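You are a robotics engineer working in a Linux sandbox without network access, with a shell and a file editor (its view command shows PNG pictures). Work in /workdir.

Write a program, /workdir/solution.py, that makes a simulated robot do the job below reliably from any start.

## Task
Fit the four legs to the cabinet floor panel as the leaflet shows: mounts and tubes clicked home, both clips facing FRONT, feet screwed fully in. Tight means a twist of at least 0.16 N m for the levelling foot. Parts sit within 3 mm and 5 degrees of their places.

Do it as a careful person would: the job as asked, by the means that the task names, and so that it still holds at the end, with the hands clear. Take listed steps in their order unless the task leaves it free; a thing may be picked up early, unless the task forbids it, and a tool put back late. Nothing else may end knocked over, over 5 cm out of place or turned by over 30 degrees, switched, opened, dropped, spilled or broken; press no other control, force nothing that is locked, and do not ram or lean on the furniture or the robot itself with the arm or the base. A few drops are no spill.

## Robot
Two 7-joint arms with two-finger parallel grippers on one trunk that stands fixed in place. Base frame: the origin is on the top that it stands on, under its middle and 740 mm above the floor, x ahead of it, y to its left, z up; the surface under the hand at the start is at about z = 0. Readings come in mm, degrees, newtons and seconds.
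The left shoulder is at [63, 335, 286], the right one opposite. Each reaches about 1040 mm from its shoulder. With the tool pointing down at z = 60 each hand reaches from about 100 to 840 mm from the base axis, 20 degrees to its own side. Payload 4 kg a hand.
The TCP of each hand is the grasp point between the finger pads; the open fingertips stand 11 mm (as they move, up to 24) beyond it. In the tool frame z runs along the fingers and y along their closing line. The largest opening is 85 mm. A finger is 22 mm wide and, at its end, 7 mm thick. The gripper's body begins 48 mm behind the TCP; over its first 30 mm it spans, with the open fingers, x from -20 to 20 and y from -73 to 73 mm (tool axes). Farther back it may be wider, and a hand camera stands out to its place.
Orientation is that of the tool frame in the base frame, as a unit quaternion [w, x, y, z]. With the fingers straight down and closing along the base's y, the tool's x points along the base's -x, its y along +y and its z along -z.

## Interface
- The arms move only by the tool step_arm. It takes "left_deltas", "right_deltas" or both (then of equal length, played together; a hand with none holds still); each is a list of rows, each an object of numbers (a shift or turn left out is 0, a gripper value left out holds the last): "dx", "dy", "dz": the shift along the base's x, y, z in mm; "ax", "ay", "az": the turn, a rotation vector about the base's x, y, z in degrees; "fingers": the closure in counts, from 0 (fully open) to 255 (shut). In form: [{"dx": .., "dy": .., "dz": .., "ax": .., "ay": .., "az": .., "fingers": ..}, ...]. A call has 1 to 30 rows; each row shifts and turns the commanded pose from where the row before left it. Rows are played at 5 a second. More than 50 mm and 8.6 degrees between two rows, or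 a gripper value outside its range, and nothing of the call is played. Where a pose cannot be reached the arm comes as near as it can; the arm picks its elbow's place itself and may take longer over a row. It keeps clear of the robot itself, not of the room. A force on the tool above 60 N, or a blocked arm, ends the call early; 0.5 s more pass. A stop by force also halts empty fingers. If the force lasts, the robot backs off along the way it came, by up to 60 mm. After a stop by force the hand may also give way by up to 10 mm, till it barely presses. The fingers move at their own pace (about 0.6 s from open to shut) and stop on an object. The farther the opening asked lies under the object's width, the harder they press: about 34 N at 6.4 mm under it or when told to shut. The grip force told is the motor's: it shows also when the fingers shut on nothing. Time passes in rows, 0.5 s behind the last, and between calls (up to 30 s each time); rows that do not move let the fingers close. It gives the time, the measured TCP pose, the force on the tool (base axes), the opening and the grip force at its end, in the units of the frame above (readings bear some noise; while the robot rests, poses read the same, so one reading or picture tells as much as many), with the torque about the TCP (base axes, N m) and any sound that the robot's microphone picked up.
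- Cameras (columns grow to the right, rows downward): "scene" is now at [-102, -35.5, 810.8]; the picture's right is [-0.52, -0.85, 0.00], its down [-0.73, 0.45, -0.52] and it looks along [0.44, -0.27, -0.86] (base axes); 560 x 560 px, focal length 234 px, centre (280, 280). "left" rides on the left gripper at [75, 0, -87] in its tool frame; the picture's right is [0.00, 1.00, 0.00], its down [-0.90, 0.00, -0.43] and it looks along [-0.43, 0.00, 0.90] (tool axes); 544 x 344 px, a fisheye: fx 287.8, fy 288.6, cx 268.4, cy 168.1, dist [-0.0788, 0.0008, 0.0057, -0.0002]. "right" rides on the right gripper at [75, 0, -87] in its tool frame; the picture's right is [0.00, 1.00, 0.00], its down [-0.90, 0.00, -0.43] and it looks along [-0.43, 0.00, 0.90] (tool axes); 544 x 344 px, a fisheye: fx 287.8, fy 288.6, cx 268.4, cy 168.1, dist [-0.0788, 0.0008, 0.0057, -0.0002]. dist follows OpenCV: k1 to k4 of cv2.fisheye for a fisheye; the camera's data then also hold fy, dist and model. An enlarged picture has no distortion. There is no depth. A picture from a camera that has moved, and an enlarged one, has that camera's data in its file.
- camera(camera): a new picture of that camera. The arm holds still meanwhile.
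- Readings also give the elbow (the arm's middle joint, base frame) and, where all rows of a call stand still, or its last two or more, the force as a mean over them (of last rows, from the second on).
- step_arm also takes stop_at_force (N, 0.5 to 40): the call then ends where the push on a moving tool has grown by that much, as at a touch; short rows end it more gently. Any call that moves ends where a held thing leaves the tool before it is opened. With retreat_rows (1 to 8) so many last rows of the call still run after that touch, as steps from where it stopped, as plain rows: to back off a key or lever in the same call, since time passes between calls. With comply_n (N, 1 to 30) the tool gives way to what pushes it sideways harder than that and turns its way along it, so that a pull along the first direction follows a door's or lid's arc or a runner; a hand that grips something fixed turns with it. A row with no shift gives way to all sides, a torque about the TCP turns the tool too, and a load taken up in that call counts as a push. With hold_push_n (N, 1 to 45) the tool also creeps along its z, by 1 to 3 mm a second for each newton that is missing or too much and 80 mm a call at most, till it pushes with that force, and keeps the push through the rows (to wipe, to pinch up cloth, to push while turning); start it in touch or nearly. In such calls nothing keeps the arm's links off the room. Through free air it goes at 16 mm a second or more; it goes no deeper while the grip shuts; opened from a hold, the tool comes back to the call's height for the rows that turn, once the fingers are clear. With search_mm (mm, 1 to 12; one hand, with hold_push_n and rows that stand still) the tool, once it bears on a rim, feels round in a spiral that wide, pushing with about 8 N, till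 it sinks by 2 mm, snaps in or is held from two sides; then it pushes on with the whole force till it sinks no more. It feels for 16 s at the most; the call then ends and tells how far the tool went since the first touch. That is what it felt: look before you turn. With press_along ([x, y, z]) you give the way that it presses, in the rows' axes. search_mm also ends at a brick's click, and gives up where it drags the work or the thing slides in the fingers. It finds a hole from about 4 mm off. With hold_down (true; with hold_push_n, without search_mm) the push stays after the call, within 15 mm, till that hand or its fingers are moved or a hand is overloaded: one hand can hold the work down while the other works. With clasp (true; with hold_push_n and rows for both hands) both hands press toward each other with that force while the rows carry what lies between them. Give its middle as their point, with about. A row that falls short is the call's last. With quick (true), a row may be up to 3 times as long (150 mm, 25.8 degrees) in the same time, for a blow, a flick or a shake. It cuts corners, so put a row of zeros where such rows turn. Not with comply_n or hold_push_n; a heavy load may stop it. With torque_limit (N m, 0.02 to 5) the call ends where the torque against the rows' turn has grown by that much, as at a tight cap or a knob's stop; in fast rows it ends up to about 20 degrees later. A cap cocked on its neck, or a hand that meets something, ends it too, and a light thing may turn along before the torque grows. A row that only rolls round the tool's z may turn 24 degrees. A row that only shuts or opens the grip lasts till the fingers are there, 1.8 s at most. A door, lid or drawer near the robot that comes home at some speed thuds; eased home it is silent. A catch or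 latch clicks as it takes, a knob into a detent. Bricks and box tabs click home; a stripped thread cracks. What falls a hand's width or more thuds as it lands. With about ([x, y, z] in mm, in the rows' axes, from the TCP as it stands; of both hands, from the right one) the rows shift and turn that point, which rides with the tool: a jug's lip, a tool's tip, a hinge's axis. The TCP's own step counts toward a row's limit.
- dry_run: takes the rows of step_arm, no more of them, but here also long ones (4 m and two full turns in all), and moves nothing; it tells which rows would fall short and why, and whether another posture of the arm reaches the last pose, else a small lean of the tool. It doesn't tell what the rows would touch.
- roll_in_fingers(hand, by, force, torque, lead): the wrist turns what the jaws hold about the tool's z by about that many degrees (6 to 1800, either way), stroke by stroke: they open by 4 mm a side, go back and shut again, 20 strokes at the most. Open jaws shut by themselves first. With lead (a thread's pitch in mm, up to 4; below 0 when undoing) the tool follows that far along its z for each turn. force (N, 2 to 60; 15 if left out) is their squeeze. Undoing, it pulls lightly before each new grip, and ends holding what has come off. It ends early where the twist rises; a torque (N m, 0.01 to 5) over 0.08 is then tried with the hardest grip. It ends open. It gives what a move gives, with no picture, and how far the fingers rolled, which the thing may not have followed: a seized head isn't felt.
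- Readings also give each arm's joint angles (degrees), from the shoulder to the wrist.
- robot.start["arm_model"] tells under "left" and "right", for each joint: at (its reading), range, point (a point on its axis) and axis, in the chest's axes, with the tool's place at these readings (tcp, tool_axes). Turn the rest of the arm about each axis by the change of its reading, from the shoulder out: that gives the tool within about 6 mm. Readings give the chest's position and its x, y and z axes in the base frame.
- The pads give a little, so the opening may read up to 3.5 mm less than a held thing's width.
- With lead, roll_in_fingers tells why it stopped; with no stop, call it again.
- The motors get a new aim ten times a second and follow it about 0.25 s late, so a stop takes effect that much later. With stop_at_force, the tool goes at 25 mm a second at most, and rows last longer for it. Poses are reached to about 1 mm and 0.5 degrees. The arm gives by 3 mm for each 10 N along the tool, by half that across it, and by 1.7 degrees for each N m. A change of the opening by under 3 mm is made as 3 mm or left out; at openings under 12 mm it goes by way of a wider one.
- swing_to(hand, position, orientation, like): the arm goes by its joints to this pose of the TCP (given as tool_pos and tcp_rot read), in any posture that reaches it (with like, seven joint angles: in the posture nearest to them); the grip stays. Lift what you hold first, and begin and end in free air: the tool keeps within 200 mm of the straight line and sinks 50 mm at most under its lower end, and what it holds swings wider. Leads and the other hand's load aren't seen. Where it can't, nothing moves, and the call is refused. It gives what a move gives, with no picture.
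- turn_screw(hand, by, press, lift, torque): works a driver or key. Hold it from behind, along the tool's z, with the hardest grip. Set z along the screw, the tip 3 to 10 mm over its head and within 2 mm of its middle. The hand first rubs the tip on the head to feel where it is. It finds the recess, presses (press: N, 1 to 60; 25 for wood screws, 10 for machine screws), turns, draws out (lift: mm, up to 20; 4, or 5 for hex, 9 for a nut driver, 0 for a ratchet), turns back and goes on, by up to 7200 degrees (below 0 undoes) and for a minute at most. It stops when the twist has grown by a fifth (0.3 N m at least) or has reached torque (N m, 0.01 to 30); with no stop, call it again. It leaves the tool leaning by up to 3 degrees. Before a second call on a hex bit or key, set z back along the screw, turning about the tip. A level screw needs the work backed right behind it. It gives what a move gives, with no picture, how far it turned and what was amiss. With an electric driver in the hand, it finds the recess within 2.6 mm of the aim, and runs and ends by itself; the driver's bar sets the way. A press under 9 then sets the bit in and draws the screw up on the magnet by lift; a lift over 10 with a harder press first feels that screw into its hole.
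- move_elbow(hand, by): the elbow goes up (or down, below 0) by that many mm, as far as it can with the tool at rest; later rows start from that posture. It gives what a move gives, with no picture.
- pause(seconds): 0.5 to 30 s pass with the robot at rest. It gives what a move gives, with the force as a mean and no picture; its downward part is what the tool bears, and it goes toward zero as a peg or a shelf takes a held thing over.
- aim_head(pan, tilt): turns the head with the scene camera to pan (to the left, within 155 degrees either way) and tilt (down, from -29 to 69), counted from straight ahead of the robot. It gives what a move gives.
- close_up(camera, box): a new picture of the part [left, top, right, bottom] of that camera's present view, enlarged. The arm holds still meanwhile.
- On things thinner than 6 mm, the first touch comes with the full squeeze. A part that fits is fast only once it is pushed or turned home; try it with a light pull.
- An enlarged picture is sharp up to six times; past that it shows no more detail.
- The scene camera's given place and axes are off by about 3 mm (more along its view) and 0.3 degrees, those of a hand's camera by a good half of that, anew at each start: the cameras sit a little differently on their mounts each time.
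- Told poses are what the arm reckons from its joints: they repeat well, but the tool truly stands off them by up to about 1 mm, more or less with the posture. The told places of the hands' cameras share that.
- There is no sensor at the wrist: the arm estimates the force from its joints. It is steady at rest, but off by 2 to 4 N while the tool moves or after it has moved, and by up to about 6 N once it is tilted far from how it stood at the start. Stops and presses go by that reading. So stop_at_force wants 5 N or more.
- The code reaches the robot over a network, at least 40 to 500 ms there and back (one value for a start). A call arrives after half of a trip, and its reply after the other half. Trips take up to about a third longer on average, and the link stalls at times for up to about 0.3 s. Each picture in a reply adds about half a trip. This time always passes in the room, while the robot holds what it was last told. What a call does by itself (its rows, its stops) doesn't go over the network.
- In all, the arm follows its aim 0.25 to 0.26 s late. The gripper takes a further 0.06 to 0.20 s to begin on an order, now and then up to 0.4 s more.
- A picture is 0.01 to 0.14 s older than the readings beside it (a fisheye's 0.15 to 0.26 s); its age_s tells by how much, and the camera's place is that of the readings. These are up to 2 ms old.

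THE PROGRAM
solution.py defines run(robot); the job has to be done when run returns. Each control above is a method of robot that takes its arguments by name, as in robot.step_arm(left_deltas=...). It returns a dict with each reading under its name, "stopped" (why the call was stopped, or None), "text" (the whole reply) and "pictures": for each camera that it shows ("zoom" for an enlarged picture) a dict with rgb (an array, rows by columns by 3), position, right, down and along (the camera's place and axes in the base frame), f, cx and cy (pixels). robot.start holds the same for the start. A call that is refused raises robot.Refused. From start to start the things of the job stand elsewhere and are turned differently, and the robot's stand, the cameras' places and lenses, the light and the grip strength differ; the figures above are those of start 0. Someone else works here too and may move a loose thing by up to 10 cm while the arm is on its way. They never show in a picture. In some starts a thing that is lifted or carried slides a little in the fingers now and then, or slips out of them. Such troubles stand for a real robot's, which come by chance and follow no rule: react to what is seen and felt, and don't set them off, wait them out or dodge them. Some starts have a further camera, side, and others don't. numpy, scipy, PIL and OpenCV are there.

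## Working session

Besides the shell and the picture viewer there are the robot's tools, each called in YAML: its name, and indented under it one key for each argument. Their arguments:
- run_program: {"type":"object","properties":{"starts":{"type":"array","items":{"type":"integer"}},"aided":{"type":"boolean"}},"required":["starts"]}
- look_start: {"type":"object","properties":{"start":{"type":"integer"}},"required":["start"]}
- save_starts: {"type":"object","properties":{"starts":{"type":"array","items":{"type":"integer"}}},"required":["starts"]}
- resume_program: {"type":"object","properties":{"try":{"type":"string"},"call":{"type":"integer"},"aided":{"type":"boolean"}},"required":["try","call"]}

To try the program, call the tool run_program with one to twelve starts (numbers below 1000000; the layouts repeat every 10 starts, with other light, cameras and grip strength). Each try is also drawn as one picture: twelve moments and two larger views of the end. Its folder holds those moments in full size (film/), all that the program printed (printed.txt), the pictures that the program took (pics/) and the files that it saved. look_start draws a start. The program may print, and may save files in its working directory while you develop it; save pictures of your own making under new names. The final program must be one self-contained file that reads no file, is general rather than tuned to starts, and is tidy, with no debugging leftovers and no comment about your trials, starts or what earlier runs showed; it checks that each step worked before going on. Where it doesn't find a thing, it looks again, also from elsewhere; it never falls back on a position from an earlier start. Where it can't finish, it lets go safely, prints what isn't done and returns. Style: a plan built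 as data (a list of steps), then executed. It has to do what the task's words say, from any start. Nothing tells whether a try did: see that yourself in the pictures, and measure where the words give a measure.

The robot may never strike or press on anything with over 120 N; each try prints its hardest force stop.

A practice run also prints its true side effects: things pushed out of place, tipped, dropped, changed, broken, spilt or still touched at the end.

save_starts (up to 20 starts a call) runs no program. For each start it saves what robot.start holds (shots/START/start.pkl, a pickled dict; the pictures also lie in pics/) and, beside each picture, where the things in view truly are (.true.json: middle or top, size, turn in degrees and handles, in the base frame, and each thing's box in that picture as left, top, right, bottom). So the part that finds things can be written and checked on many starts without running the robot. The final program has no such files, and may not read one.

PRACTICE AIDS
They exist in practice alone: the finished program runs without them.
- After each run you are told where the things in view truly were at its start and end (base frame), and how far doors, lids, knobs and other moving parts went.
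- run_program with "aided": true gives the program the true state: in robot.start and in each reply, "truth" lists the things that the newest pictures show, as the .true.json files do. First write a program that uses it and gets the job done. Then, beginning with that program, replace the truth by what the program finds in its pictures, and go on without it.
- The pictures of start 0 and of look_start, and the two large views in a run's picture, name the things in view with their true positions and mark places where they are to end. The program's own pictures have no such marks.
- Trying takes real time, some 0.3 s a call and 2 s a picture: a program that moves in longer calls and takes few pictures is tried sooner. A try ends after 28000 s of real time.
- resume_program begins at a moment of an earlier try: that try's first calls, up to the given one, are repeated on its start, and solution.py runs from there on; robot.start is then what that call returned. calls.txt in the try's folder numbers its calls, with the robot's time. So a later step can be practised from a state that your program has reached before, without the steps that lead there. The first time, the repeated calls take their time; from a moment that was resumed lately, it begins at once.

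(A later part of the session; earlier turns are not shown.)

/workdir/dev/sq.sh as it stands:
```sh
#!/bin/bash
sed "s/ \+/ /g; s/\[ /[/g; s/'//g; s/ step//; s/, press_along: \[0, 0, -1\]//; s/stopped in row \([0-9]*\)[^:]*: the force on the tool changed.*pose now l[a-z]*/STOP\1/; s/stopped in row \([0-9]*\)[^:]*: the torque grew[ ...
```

View /workdir/runs/061_start39/film.png

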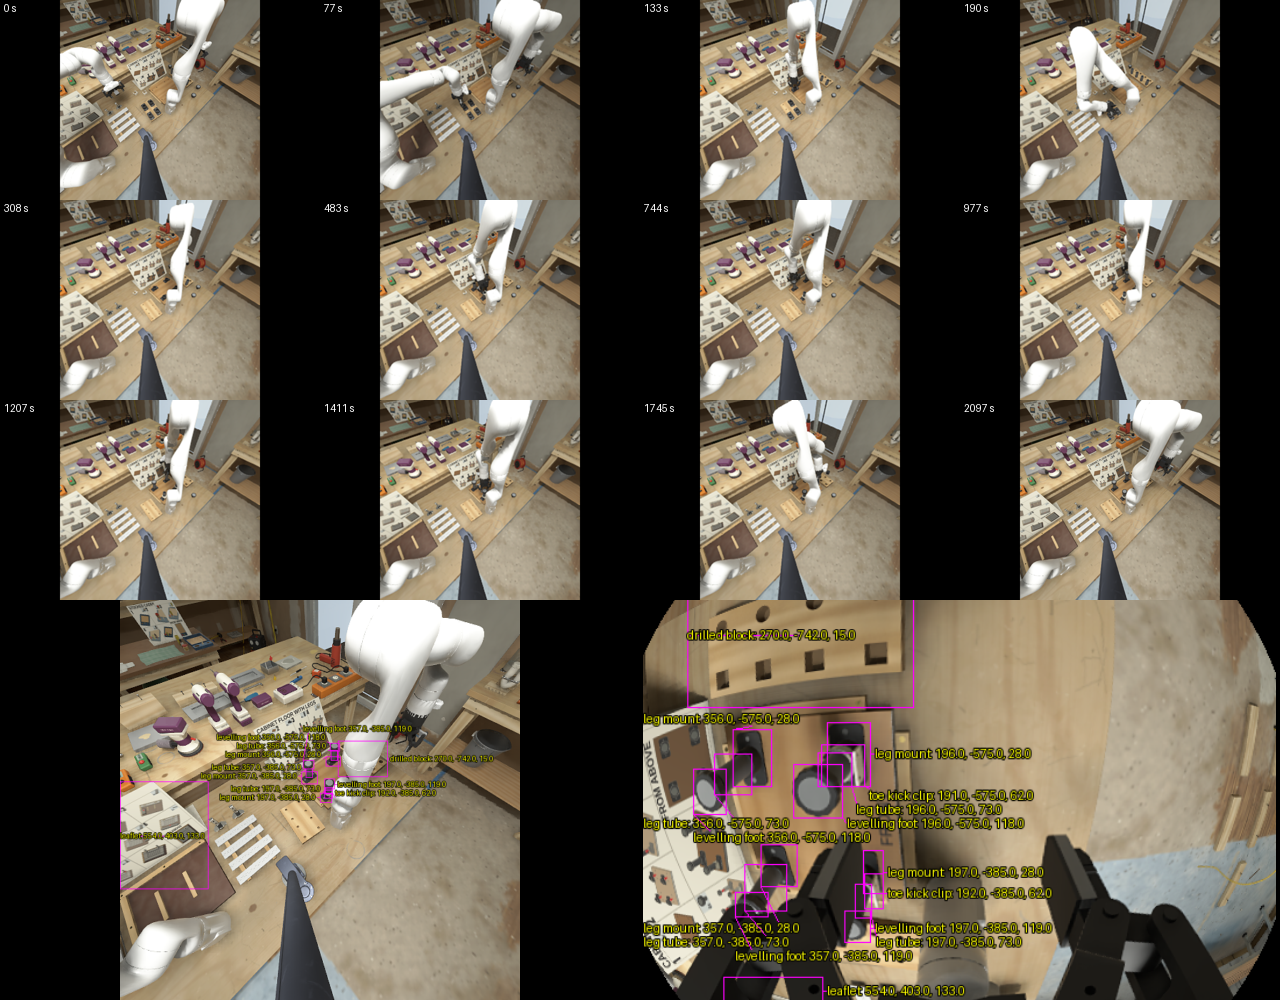

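```bash
cd /workdir; f(){ sed 's/ J [-0-9 ]*/ /; s/np.float64//; s/stopped in row \([0-9]*\).*heard/STOP\1 heard/; s/stopped in row \([0-9]*\) (.*hand): /STOP\1 /' | dev/sq.sh 150; }; for s in 30 37 39; do echo == $s; n=$(grep -n "slide the front" runs/061_start$s/log.txt | awk -F: '{t=$0; sub(/.*slide the /,"",t); sub(/ call.*/,"",t); if(t==p){print $1; exit} p=t}'); sed -n "$((n-14)),$((n+22))p" runs/061_start$s/log.txt | f; done
```

```text
== 30
 444.7 sight [545.2 -45.6 0.5 -40.4 0. 0. ] d [-0.5 -2.6 0.5 0. 0. 1.7] s 0.96 n 225
 446.6 #201 l 2 [545.5 -44.8 79.4 -40.3 0. 0.1] F [1.2 -0.4 -1.8] T [0.11, 0.08, 0.0] w 54.2 0 
 449.8 #202 l 12 {stop_at_f: 12} [544.7 -46.2 28.4 -40.3 0. 0.1] F [2.1 -0.5 -2.5] T [0.12, 0.14, 0.01] w 54.2 0 
 450.8 #203 l 1 [545.4 -45.4 29.8 -40.3 -0.1 -0.3] F [0.6 -0.9 -4. ] T [0.16, -0.03, -0.06] w 54.2 0 
 452.7 #204 l 1 [545.5 -45.2 29.6 -40.3 -0.1 -0.3] F [0.6 -0.9 -3.9] T [0.16, -0.03, -0.06] w 42.5 32 
 454.9 #205 l 7 [545.9 -45.7 69.6 -40.3 -0.1 -0.3] F [1.3 0.1 -1.9] T [0.09, 0.09, -0.09] w 42.5 31 
 454.9 L clip [-0.2 -0. -15.3 0.1 -1.1 -0.3] s 0.92 n 193
 461.7 #207 l 25 [243.8 -236.8 203.1 1.5 -1.3 -0.2] F [1.1 -0.4 -0.2] T [0.19, 0.05, -0.25] w 42.5 32 
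 461.7 L clip [-0.2 0. -15.4 0.1 -0.9 -0.3] s 0.87 n 194
 461.7 sight [246.8 -236.1 28.8 0.6 0. 0. ] d [2.6 1.2 0.8 0. 0. 0. ] s 0.68 n 250
 465.2 #210 l 7 [246.9 -236. 152.2 1.5 -0.9 -0.5] F [0.7 0.4 -1.4] T [0.05, -0.04, 0.02] w 42.5 31 
 468.4 #211 l 12 {stop_at_f: 8} [247. -236.6 140.6 1.5 -0.9 -0.6] F [1.8 0.3 -2.1] T [0.05, 0.1, -0.02] w 42.5 31 
 472.0 #212 l 28 {stop_at_f: 15} [246.9 -236.9 119.8 1.5 -0.9 -0.5] F [-0.1 1.4 -3.2] T [-0.26, -0.14, -0.06] w 42.5 31 STOP14 heard: pop 
 474.9 #213 l 10 [247.1 -236.5 170.1 1.5 -0.9 -0.6] F [1.3 1.2 -2.3] T [-0.19, 0.05, -0.36] w 42.5 31 heard: snap 
 474.9 ===== slide the front left clip on call 213
 476.6 #214 l 4 [246.7 -235.9 203.2 1.5 -0.8 -0. ] F [0.6 -1.2 -2.8] T [0.22, 0.06, -0.22] w 42.5 31 
 476.6 L clip [-0.3 -0.1 -14.9 -0.1 0.8 -1.1] s 0.87 n 193
 476.6 sight [246.7 -236.6 28.9 0.6 0. -0. ] d [-0.1 -0.5 0.9 -0. 0. -0. ] s 0.70 n 250
 480.2 #217 l 7 [247.5 -236.1 150.9 1. 0.8 -1.3] F [1.8 -0.2 -1.5] T [0.22, 0.13, -0.04] w 42.5 31 
 483.4 #218 l 12 {stop_at_f: 8} [247.3 -236. 139.1 1. 0.8 -1.3] F [1.1 -0.4 -2.1] T [0.14, 0.06, 0.0] w 42.5 32 
 489.6 #219 l 27 {stop_at_f: 15} [247.9 -236.4 80.2 1. 0.6 -1.5] F [0.9 2.1 6.9] T [0.12, 0.1, -0.1] w 42.5 31 
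 491.3 #220 l 1 [247.7 -236.2 80.2 1. 0.6 -1.4] F [1.3 -1.3 -1.7] T [0.18, 0.12, -0.08] w 54.2 0 
 493.9 #221 l 9 [246.6 -236.2 194.6 1. 1. -1.3] F [1.9 -0.4 -2.3] T [0.23, 0.25, -0.15] w 54.2 0 
 493.9 ===== slide the front right clip on call 221
 493.9 choose right [455.8 -84.5 -0. 18. -0. 0. ] grasp [0. 22. 0.] cost 7.0 
 500.1 #222 l 27 [272.3 542.4 330. 45. -0.2 0.2] F [2.3 0.2 -2.2] T [0.15, 0.28, -0.01] w 54.2 0 
 506.0 #223 r 25 [461.5 -82.9 89.8 17.9 22.2 -0.1] F [-0.5 -0.3 -0.2] T [0.19, 0.0, -0.11] w 56.6 0 
 506.0 sight None s 0.15 n 225
 506.0 LOOK_ROUND clip 
 507.9 #225 r 1 [461.6 -82.9 90.2 17.9 22.1 -0.1] F [-0.6 -0.3 0. ] T [0.18, -0.02, -0.09] w 85.0 0 
 511.1 #226 r 12 [467.3 -97.6 284.9 -44.8 -15. 0.2] F [0.5 0.7 -1.8] T [0.01, 0.12, 0.02] w 85.0 0 
 511.1 blobs clip 415,-41/58 319,-101/137 726,50/302 165,-304/365
 517.0 #228 r 21 [417.4 -42. 186.2 104.9 -15.1 -0. ] F [1.5 0.6 0.3] T [0.04, 0.23, 0.01] w 85.0 0 
 519.3 #229 move r 0 {hand: right, by: 44.67} [417.2 -42. 186.4 104.8 -15.1 0. ] F [-0.8 0.6 -0.4] T [0.1, 0.01, -0.1] w 85.0 0 
 524.8 #231 r 21 [444.3 -71.1 182.2 -45. -0.2 -0.3] F [0.2 0. -1.6] T [0.1, 0.02, -0.03] w 85.0 0 
 524.8 locate clip [416. -41.7 28. ] -> [424.1 -36.3 14. ] lean 1 s 0.82 32s 
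 524.8 ===== slide the front right clip on call 232
== 37
 389.5 #204 l 2 [457.6 -97.3 79.1 18.2 -0.4 0.1] F [-0.5 0.3 1.2] T [-0.04, -0.03, -0.02] w 54.3 0 
 392.5 #205 l 12 {stop_at_f: 12} [457.6 -97. 27.5 18.6 0.1 -0.1] F [0.2 0.9 0.1] T [0.01, 0.06, 0.01] w 54.3 0 
 393.3 #206 l 1 [457.7 -97.1 29.3 18.2 0.1 -0.1] F [-0.8 1.3 0.3] T [-0.25, -0.14, 0.01] w 54.3 0 
 394.5 #207 l 1 [457.7 -97.1 29.1 18.2 0.1 -0.1] F [-0.8 1.4 0.4] T [-0.26, -0.14, 0.01] w 42.4 37 
 396.6 #208 l 7 [456.9 -97.4 70. 18.2 0.1 -0.1] F [-0.2 0.7 -0.3] T [-0.05, 0.04, -0.16] w 42.4 36 
 396.6 L clip [-0.5 0.2 -15. -0.1 -0.8 -0.1] s 0.90 n 194
 401.2 #210 l 17 [245.5 -235. 202.5 1. -0.8 -0.1] F [-1. 1.7 0.1] T [-0.2, -0.18, -0.09] w 42.4 36 
 401.2 L clip [-0.4 0.2 -15. -0.3 -0.6 0.1] s 0.79 n 193
 401.2 sight [245.3 -235.3 28.6 0.3 0. 0. ] d [0. -0.6 0.6 0. 0. -0. ] s 0.70 n 250
 404.1 #213 l 7 [246.2 -234.8 151.7 1. -0.8 -0.1] F [-0.8 1.1 -0.3] T [-0.25, -0.04, -0.06] w 42.4 36 
 404.9 #214 l 1 [245.4 -235.9 151.7 0.5 -0.3 0.2] F [-1.8 1.1 -0.4] T [-0.16, -0.19, 0.03] w 42.4 36 
 407.9 #215 l 12 {stop_at_f: 8} [245.4 -235.2 139.7 0.5 -0.3 0.2] F [-1. 0. 0.7] T [0.03, -0.08, -0.09] w 42.4 37 
 411.2 #216 l 27 {stop_at_f: 15} [245.4 -235.4 119.5 0.7 -0.6 0.5] F [-0.8 -0.5 -1.1] T [0.16, -0.06, -0.06] w 42.4 37 STOP13 the force on the tool ch
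 413.8 #217 l 10 [245.6 -235.8 170. 0.7 -0.6 0.3] F [-0.1 1.3 -0.1] T [-0.17, 0.03, -0.04] w 42.4 36 
 413.8 ===== slide the front left clip on call 217
 415.5 #218 l 4 [245.9 -235.5 202.5 0.7 -0.6 0.3] F [-0.4 0.3 -0.2] T [-0.12, 0.0, 0.06] w 42.4 37 
 415.5 L clip [-0.6 0.2 -14.8 -0.4 2. -0. ] s 0.81 n 191
 415.5 sight [245.7 -235.3 29.1 0.3 -0. 0. ] d [0.4 -0.1 1.1 0. -0. -0. ] s 0.69 n 250
 418.4 #221 l 7 [246.4 -234.9 151.6 0.7 2.3 -0.4] F [-0.5 0.2 1.1] T [0.04, -0.03, -0.05] w 42.4 36 
 419.2 #222 l 1 [246.2 -235.5 152.4 0.7 1.9 0. ] F [0.6 -0.1 0.3] T [0.07, 0.17, 0.0] w 42.4 37 
 420.0 #223 l 1 [246.2 -235.5 152.1 0.7 1.9 0. ] F [0.6 0. 0.2] T [0.06, 0.16, 0.0] w 42.4 37 
 423.0 #224 l 12 {stop_at_f: 8} [246.6 -235.9 139.7 0.7 1.9 0. ] F [-0.7 1. -0.2] T [0.01, -0.12, 0.05] w 42.4 37 
 429.1 #225 l 27 {stop_at_f: 15} [247.1 -235.6 77.7 0.7 2.1 -0.1] F [0.3 5. 5.2] T [-0.27, 0.19, -0.09] w 42.4 37 
 430.5 #226 l 1 [247. -235.5 77.6 0.7 2.1 0. ] F [0.1 2. -1.1] T [-0.33, 0.09, -0.05] w 54.3 0 
 432.9 #227 l 9 [246.6 -235.7 194.3 0.7 2.1 -0.1] F [0.6 0.6 -0.5] T [0.05, 0.19, -0.08] w 54.3 0 
 432.9 ===== slide the front right clip on call 227
 432.9 choose right [461.3 -8.5 -0. -26.3 0. 0. ] grasp [0. 14. 0.] cost 6.9 
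 439.0 #228 l 27 [272.2 542.6 330. 44.6 -0. 0.1] F [-0.5 1.3 0.3] T [-0.16, -0.06, -0.02] w 54.3 0 
 444.9 #229 r 26 [464.7 -10.2 90.9 -26.6 14.2 -0. ] F [-0.4 0. -1.1] T [0.14, -0.13, 0.06] w 56.4 0 
 444.9 sight [465.2 -6.1 1.2 -25.6 0. 0. ] d [3.8 2.4 1.2 0. 0. 0.7] s 0.93 n 224
 446.3 #231 r 2 [468.7 -7.8 82.1 -25.4 13.6 -0.1] F [-0.1 0. -1. ] T [0.24, 0.09, 0.12] w 56.4 0 
 449.3 #232 r 12 {stop_at_f: 12} [467.9 -8.1 30.8 -25.4 14.1 -0. ] F [-0.5 2.1 -2.1] T [-0.19, 0.07, 0.06] w 56.4 0 
 450.2 #233 r 1 [469.2 -7.8 31.7 -25.4 14.1 -0. ] F [1.3 -1.1 -1.5] T [0.21, 0.09, -0.1] w 56.4 0 
 451.9 #234 r 1 [469. -7.7 31.4 -25.7 14.3 0. ] F [0.5 -0.6 -1.1] T [0.31, -0.08, -0.22] w 42.4 36 
 453.9 #235 r 7 [469. -8. 71.8 -25.8 14.2 0.2] F [0.1 1.5 -2.1] T [0.15, -0.07, -0.08] w 42.4 36 
 453.9 L clip [-0.7 -0.4 -17.5 -0.5 13.9 -0.2] s 0.92 n 215
 461.3 #237 r 30 [251.2 -423.6 205.1 1. 14.1 -0.3] F [1. 2.2 -2. ] T [-0.17, 0.23, 0.17] w 42.4 37 
== 39
 495.7 sight [402.7 -268.7 2.1 -6. 0. -0. ] d [3.3 -7.4 2.1 -0. 0. -0.8] s 0.97 n 225
 497.5 #232 r 2 [401.4 -269.3 82.2 -6. -6.8 -0.1] F [-0.6 0.7 -0.1] T [-0.19, -0.02, 0.08] w 54.0 0 
 500.7 #233 r 12 {stop_at_f: 12} [401.2 -267.9 32.1 -6. -7.1 0. ] F [-1.3 -0.3 -1.4] T [0.02, -0.15, 0.11] w 54.0 0 
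 502.3 #234 r 1 [401.5 -267.8 32.4 -6. -7.2 0. ] F [-1.5 0.1 -1.6] T [0.0, -0.17, 0.1] w 42.4 35 
 504.5 #235 r 7 [401.5 -267.3 72.1 -6. -7.2 0. ] F [-1.9 -1.5 -2.1] T [0.13, -0.29, 0.1] w 42.4 35 
 504.5 L clip [-0.9 0.2 -16.5 -0.8 -8.3 0.4] s 0.94 n 195
 511.7 #237 r 28 [158.8 -619.7 175.1 -0.6 -8.3 0. ] F [-0.1 -1. -0.4] T [0.11, -0.03, 0.06] w 42.4 36 
 511.7 L clip [-0.9 0.1 -16.5 -0.9 -8.4 0.4] s 0.92 n 195
 511.7 sight [196. -574.7 29.8 -0.2 0. 0. ] d [0. -0.5 1.8 0. 0. -0. ] s 0.82 n 250
 515.1 #240 r 8 [194.5 -574.4 152.6 -0.2 -8.5 0.6] F [-0.7 -1. -0.5] T [0.0, -0.01, 0.16] w 42.4 35 
 516.0 #241 r 1 [194.5 -574.5 152.8 -0.2 -8.5 0.6] F [-0.5 -1. -0.4] T [-0.02, 0.01, 0.15] w 42.4 35 
 519.2 #242 r 12 {stop_at_f: 8} [194.8 -575.3 141.5 -0.2 -8.5 0.7] F [-0.2 -1.1 -0.8] T [0.21, 0.03, 0.14] w 42.4 35 
 522.2 #243 r 28 {stop_at_f: 15} [195.3 -576. 124. -0.2 -8.5 0.6] F [-0.3 1.1 -0.9] T [-0.17, 0.05, 0.0] w 42.4 36 STOP11 the force on the tool change
 524.7 #244 r 9 [194.7 -575.4 170.1 -0.2 -8.6 0.6] F [-0.3 0.3 -0.6] T [-0.08, -0.04, -0.08] w 42.4 35 
 524.7 ===== slide the front right clip on call 244
 526.7 #245 r 5 [158.9 -620.1 174.5 -0.6 -8.3 0.2] F [0.1 -0.5 0.1] T [0.1, 0.06, 0.13] w 42.4 35 
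 526.7 L clip [-0.9 0.1 -16.4 -0.8 -9.8 -0. ] s 0.92 n 196
 526.7 sight [196.2 -574.7 30. -0.2 0. 0. ] d [0.2 -0.1 2. 0. 0. -0. ] s 0.82 n 250
 530.3 #248 r 8 [194.3 -574.3 152.7 -0.5 -10. 0.2] F [-1.4 0.4 -0.8] T [-0.16, -0.08, 0.19] w 42.4 35 
 531.2 #249 r 1 [194.3 -574.5 152.9 -0.5 -10. 0.2] F [-1.2 0.3 -0.9] T [-0.14, -0.07, 0.2] w 42.4 35 
 534.3 #250 r 12 {stop_at_f: 8} [194. -574.8 141.2 -0.5 -10. 0.2] F [-0.8 -0.3 -0.9] T [0.01, -0.05, 0.11] w 42.4 35 
 540.5 #251 r 27 {stop_at_f: 15} [195. -574.9 80.1 -0.4 -10. -0.2] F [1.2 1.2 9.9] T [-0.03, -0.05, 0.06] w 42.4 35 
 542.1 #252 r 1 [194.9 -574.8 80. -0.5 -10. -0.1] F [0. 0. -0.3] T [-0.04, -0.01, 0.12] w 54.3 0 
 544.6 #253 r 9 [194.3 -574.7 196.1 -0.4 -9.6 0.1] F [0.2 -0.9 -0.9] T [0.0, -0.05, 0.11] w 54.3 0 
 544.6 ===== set the back left foot in call 253
 544.6 choose right [30.2 -773.7 0. -0.1 0. -0. ] grasp [-150. -0. 0.] cost 0.0 
 550.2 #254 r 1 [194.3 -574.7 195.9 -0.4 -9.6 0.1] F [0.3 -1. -0.9] T [0.02, -0.04, 0.1] w 68.4 0 
 555.2 #255 r 21 [30. -773.4 111.8 -150.1 -0.4 -0.2] F [-1.3 0.4 -0.3] T [0.0, -0.03, 0.14] w 68.4 0 
 555.2 sight [31.1 -772.5 1.6 -0.1 0. -0. ] d [0.9 1.2 1.6 0. 0. -0. ] s 0.93 n 147
 556.9 #257 r 2 [30.9 -773.4 103.6 -150. 0.3 0.1] F [-0.5 0.4 -0.3] T [-0.06, -0.14, 0.15] w 68.4 0 
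 560.0 #258 r 12 {stop_at_f: 12} [30.7 -771.2 52.4 -150.1 0.3 0.1] F [-1.4 0. 0.4] T [-0.01, -0.24, 0.17] w 68.4 0 
 560.9 #259 r 1 [31.2 -772.9 54. -150. -0.2 0.3] F [-1.3 0.8 -0.5] T [-0.14, -0.17, 0.16] w 68.4 0 
 562.8 #260 r 1 [31.1 -772.7 53.8 -150.1 -0.2 0.3] F [-0.6 0. -0.8] T [-0.02, -0.09, 0.16] w 51.2 36 
 564.9 #261 r 7 [31.5 -772.5 94. -150. -0.2 0.3] F [-0.9 0.1 -0.9] T [-0.03, -0.03, 0.05] w 51.2 36 
 564.9 L foot [-0.3 0.1 -14.6 -150. -0.4 0.1] s 0.95 n 142
 572.4 #263 r 30 [410.7 -473.4 175.8 -78. -0.5 -0.3] F [-0.4 -0.7 -0.8] T [0.13, 0.01, 0.07] w 51.2 35 
 574.8 #264 r 8 [338.3 -354.8 195. -60.3 -0.4 -0.3] F [-1.3 -0.5 -1.2] T [0.07, -0.2, 0.15] w 51.2 36 
```

```bash
cd /workdir; f(){ sed 's/ J [-0-9 ]*/ /; s/np.float64//; s/stopped in row \([0-9]*\).*heard/STOP\1 heard/; s/stopped in row \([0-9]*\) (.*hand): /STOP\1 /' | dev/sq.sh 140; }; n=$(grep -n "set the front left foot" runs/061_start39/log.txt | head -1 | cut -d: -f1); sed -n "$n,$((n+32))p" runs/061_start39/log.txt | f; echo; n=$(grep -n "back right tube" runs/061_start34/log.txt | head -1 | cut -d: -f1); sed -n "$((n+8)),$((n+32))p" runs/061_start34/log.txt | f
```

```text
1231.8 ===== set the front left foot in call 615
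1233.1 #616 r 1 [357. -574.7 187.1 11. -0.1 0.1] F [-0.8 0.2 -0.4] T [-0.08, -0.05, -0.07] w 85.2 0 
1236.3 #617 r 12 [201.4 -436. 152.8 -60.3 30. -0.3] F [-0.8 1.1 0.1] T [-0.15, -0.01, -0.01] w 85.2 0 
1239.0 #619 r 8 [228.9 -399.4 153.1 -15.1 30. -0. ] F [-1.1 1.3 -0.2] T [-0.15, -0.08, 0.15] w 85.2 0 
1239.0 face_clip yaw 1.1 s 0.71 n 274
1239.0 choose right [76. -471.4 8. -0. 0. 0. ] grasp [-90. 38. 0.] cost 4.9 
1243.7 #621 r 1 [228.8 -399.5 153.1 -15.2 29.9 -0. ] F [-1.1 1.4 -0.1] T [-0.17, -0.07, 0.17] w 68.4 0 
1246.9 #622 r 12 [75.6 -480.4 116.8 -89.9 38.2 0.3] F [-0.7 1.1 0.5] T [-0.16, 0.02, 0.0] w 68.4 0 
1246.9 sight [71.7 -469.7 1.1 -0. 0. -0. ] d [-4.3 1.7 -6.9 -0. 0. 0. ] s 0.90 n 163
1248.5 #624 r 2 [71.7 -477.9 101.3 -90.1 37.9 -0.3] F [-1.5 0.6 1.1] T [-0.1, -0.1, -0.09] w 68.4 0 
1251.7 #625 r 12 {stop_at_f: 12} [72. -479.1 50. -89.8 38.3 0.1] F [-0.2 2.3 -1.3] T [-0.04, 0.13, -0.04] w 68.4 0 
1253.3 #626 r 1 [72.1 -479.1 50.1 -89.8 38.2 0.2] F [-0.3 2.2 -1.1] T [-0.06, 0.14, -0.05] w 0.0 28 
1254.8 #627 r 1 [72.1 -479.1 50. -89.8 38.2 0.2] F [-0.2 2.1 -1.3] T [-0.02, 0.15, -0.04] w 68.0 0 
1256.8 #628 r 6 [71.7 -479.7 110.3 -89.8 38. 0.2] F [0.5 0.6 -0.1] T [0.0, 0.16, 0.07] w 68.0 0 
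1258.1 #629 r 1 [71.7 -479.7 110.1 -89.8 38. 0.2] F [0.5 0.6 -0.1] T [-0.05, 0.18, 0.09] w 85.2 0 
1260.0 #630 r 6 [51.7 -549.7 182.3 -105.1 15.1 -0.3] F [-1.2 0.9 -0.9] T [-0.22, -0.03, -0.08] w 85.2 0 
1263.1 #632 r 10 [130.6 -527.6 182.2 -44.7 14.9 0.1] F [-1.1 0.2 -1.5] T [-0.05, -0.12, 0.1] w 85.2 0 
1263.1 locate foot [71.7 -469.7 39.1] -> [71.7 -426.9 59.3] lean 128 s 0.00 4s 
1263.1 LOOK_ROUND foot 
1270.5 #634 r 12 [30.2 -544.7 277.1 -120.3 -0.2 0.4] F [-0.6 -0.2 -1.6] T [0.01, 0.1, 0.05] w 85.2 0 
1270.5 blobs foot -41,-456/114 3,-655/198
1274.6 #636 r 11 [18.2 -558.2 144.6 -60.1 30.2 -0.2] F [-0.3 1.7 0.8] T [-0.27, 0.08, 0.17] w 85.2 0 
1277.4 #638 r 8 [70.6 -486.4 145. -14.9 30. 0.1] F [-2. 2. 0.9] T [-0.23, -0.32, 0.22] w 85.2 0 
1277.4 locate foot [-41.6 -456.9 28. ] -> [-36.6 -457.5 26.9] lean 61 s 0.74 3s 
1277.4 ===== set the front left foot in call 639
1283.0 #640 r 8 [202.2 -435.1 152.3 -60. 30. 0.1] F [-0.3 1.8 -0.1] T [-0.24, 0.13, 0.06] w 85.2 0 
1285.7 #642 r 8 [228.4 -399.8 153.2 -15. 30. -0.2] F [-0.8 0.6 0.1] T [-0.03, -0.02, 0.15] w 85.2 0 
1285.7 face_clip yaw 1.1 s 0.76 n 271
1285.7 choose right [-69.6 -454.5 8.4 -22. 59.9 -14.7] grasp [15. 14. 0.] cost 120.1 
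1285.7 TURN_OVER 
1295.6 #644 r 1 [228.3 -399.9 153.2 -15.3 30. -0.2] F [-0.6 0.5 0.2] T [0.01, -0.01, 0.13] w 68.0 0 
1299.1 #645 r 11 [-40.1 -462.3 99.7 0.6 -15.3 19.5] F [0.2 0.6 -0.5] T [-0.04, 0.11, 0.01] w 68.0 0 
1299.1 sight [-69.5 -455.5 8.4 -21.3 59.9 -14.7] d [0.1 -0.9 -0. 0. 0. 0.7] s 0.88 n 159

 302.0 L tube [0.7 0.1 -7.5 -96.4 0.1 0.1] s 0.65 n 190
 306.8 #147 r 18 [360.4 -439.4 148.5 -96.6 0.1 0.1] F [-1.2 1.3 -0.9] T [-0.22, -0.13, -0.04] w 34.0 41 
 306.8 L tube [0.4 0.1 -7.5 -99.9 -0.5 0.1] s 0.63 n 189
 306.8 sight [356.8 -474.9 20.6 90.3 -0. 0. ] d [0.3 -0.4 1.6 0. 0. 0.2] s 0.93 n 263
 309.4 #150 r 7 [357. -474.3 127.6 -99.6 -0.6 -0. ] F [-1.4 -0.5 0.7] T [-0.03, -0.27, 0.02] w 34.0 41 
 311.3 #151 r 12 {stop_at_f: 8} [357.1 -474.7 125. -99.6 -0.6 -0. ] F [-3. -1. 1.2] T [0.13, -0.4, -0.07] w 34.0 41 STOP7 the force on the t
 328.5 #152 r 5 {hold_push: 12, search_mm: 2.5} [356.7 -475.1 124.6 -100.6 -0.4 0.9] F [2.5 -0.7 5.6] T [-0.39, -0.3, -0.17] w 34.0 41 
 330.2 #153 r 5 [353.8 -473.2 139.7 -99.7 -0.3 0. ] F [-2.4 0.5 -0.2] T [-0.29, -0.34, -0.07] w 34.0 41 
 330.2 ===== click the back right tube home call 153
 332.8 #154 r 9 [362.7 -439.9 148.8 -99.7 -0.6 -0. ] F [-1.2 1.1 1.3] T [-0.04, -0.12, 0.02] w 34.0 41 
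 332.8 L tube [0.5 0.1 -7.2 -135.2 -0.3 -0. ] s 0.82 n 184
 332.8 sight [357. -474.8 20.7 90.2 -0. 0. ] d [0.2 0.1 1.7 0. 0. -0.1] s 0.96 n 256
 336.0 #157 r 8 [357.5 -474.6 127.4 -135. -0.3 0.2] F [-2.2 0.1 1.3] T [-0.06, -0.26, -0.04] w 34.0 41 
 338.9 #158 r 12 {stop_at_f: 8} [357. -474.2 115.2 -135. -0.3 0.2] F [-0.9 1.1 -0.7] T [-0.13, -0.13, -0.02] w 34.0 41 
 341.0 #159 r 7 {stop_at_f: 15} [357.1 -474.7 105.9 -135. -0.2 -0.1] F [-2. 0.7 2.1] T [0.1, -0.2, -0.16] w 34.0 41 STOP7 the force on the t
 342.6 #160 r 5 {hold_push: 12.0} [357.2 -474.8 105.7 -135.1 -0.2 -0.1] F [-3.5 1.2 12. ] T [0.13, -0.1, -0.17] w 34.0 41 
 344.2 #161 r 5 {hold_push: 21.0} [357. -474.7 104.7 -135.1 -0.2 -0.1] F [-3.6 1.8 17.3] T [0.14, 0.12, -0.22] w 34.0 41 heard: snap 
 345.4 #162 r 3 {hold_push: 8} [357. -474.6 104.7 -135.1 -0.1 0.1] F [-1.8 0.9 6.5] T [0.12, 0.0, -0.22] w 34.0 41 
 346.9 #163 r 1 [356.9 -474.6 104.7 -135.1 -0.1 0.1] F [-0.3 0.1 0.6] T [0.07, -0.04, -0.18] w 56.4 0 
 348.7 #164 r 6 [357. -474.6 162.5 -135.1 -0.1 0.1] F [-1.1 0.2 -1. ] T [0.12, -0.11, -0.11] w 56.4 0 
 348.7 ===== click the front left tube home call 164
 348.7 choose right [168.8 -607.5 10. -3.9 0. 0. ] grasp [-135. 38. 0.] cost 4.9 
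 351.8 #165 r 10 [163.6 -611.6 147. -138.9 38.2 -0. ] F [2.9 1.4 0.7] T [-0.18, 0.15, -0.08] w 56.4 0 
 353.3 #166 move r 0 {hand: right, by: 19.15} [163.6 -612.4 146.5 -138.9 38. 0.1] F [1.3 1.2 1.8] T [-0.21, 0.17, -0.26] w 56.4 0 
 353.3 sight [170. -609.5 10.8 -3.9 -0. -0. ] d [1.2 -2. 0.8 -0. -0. -0. ] s 0.89 n 250
```

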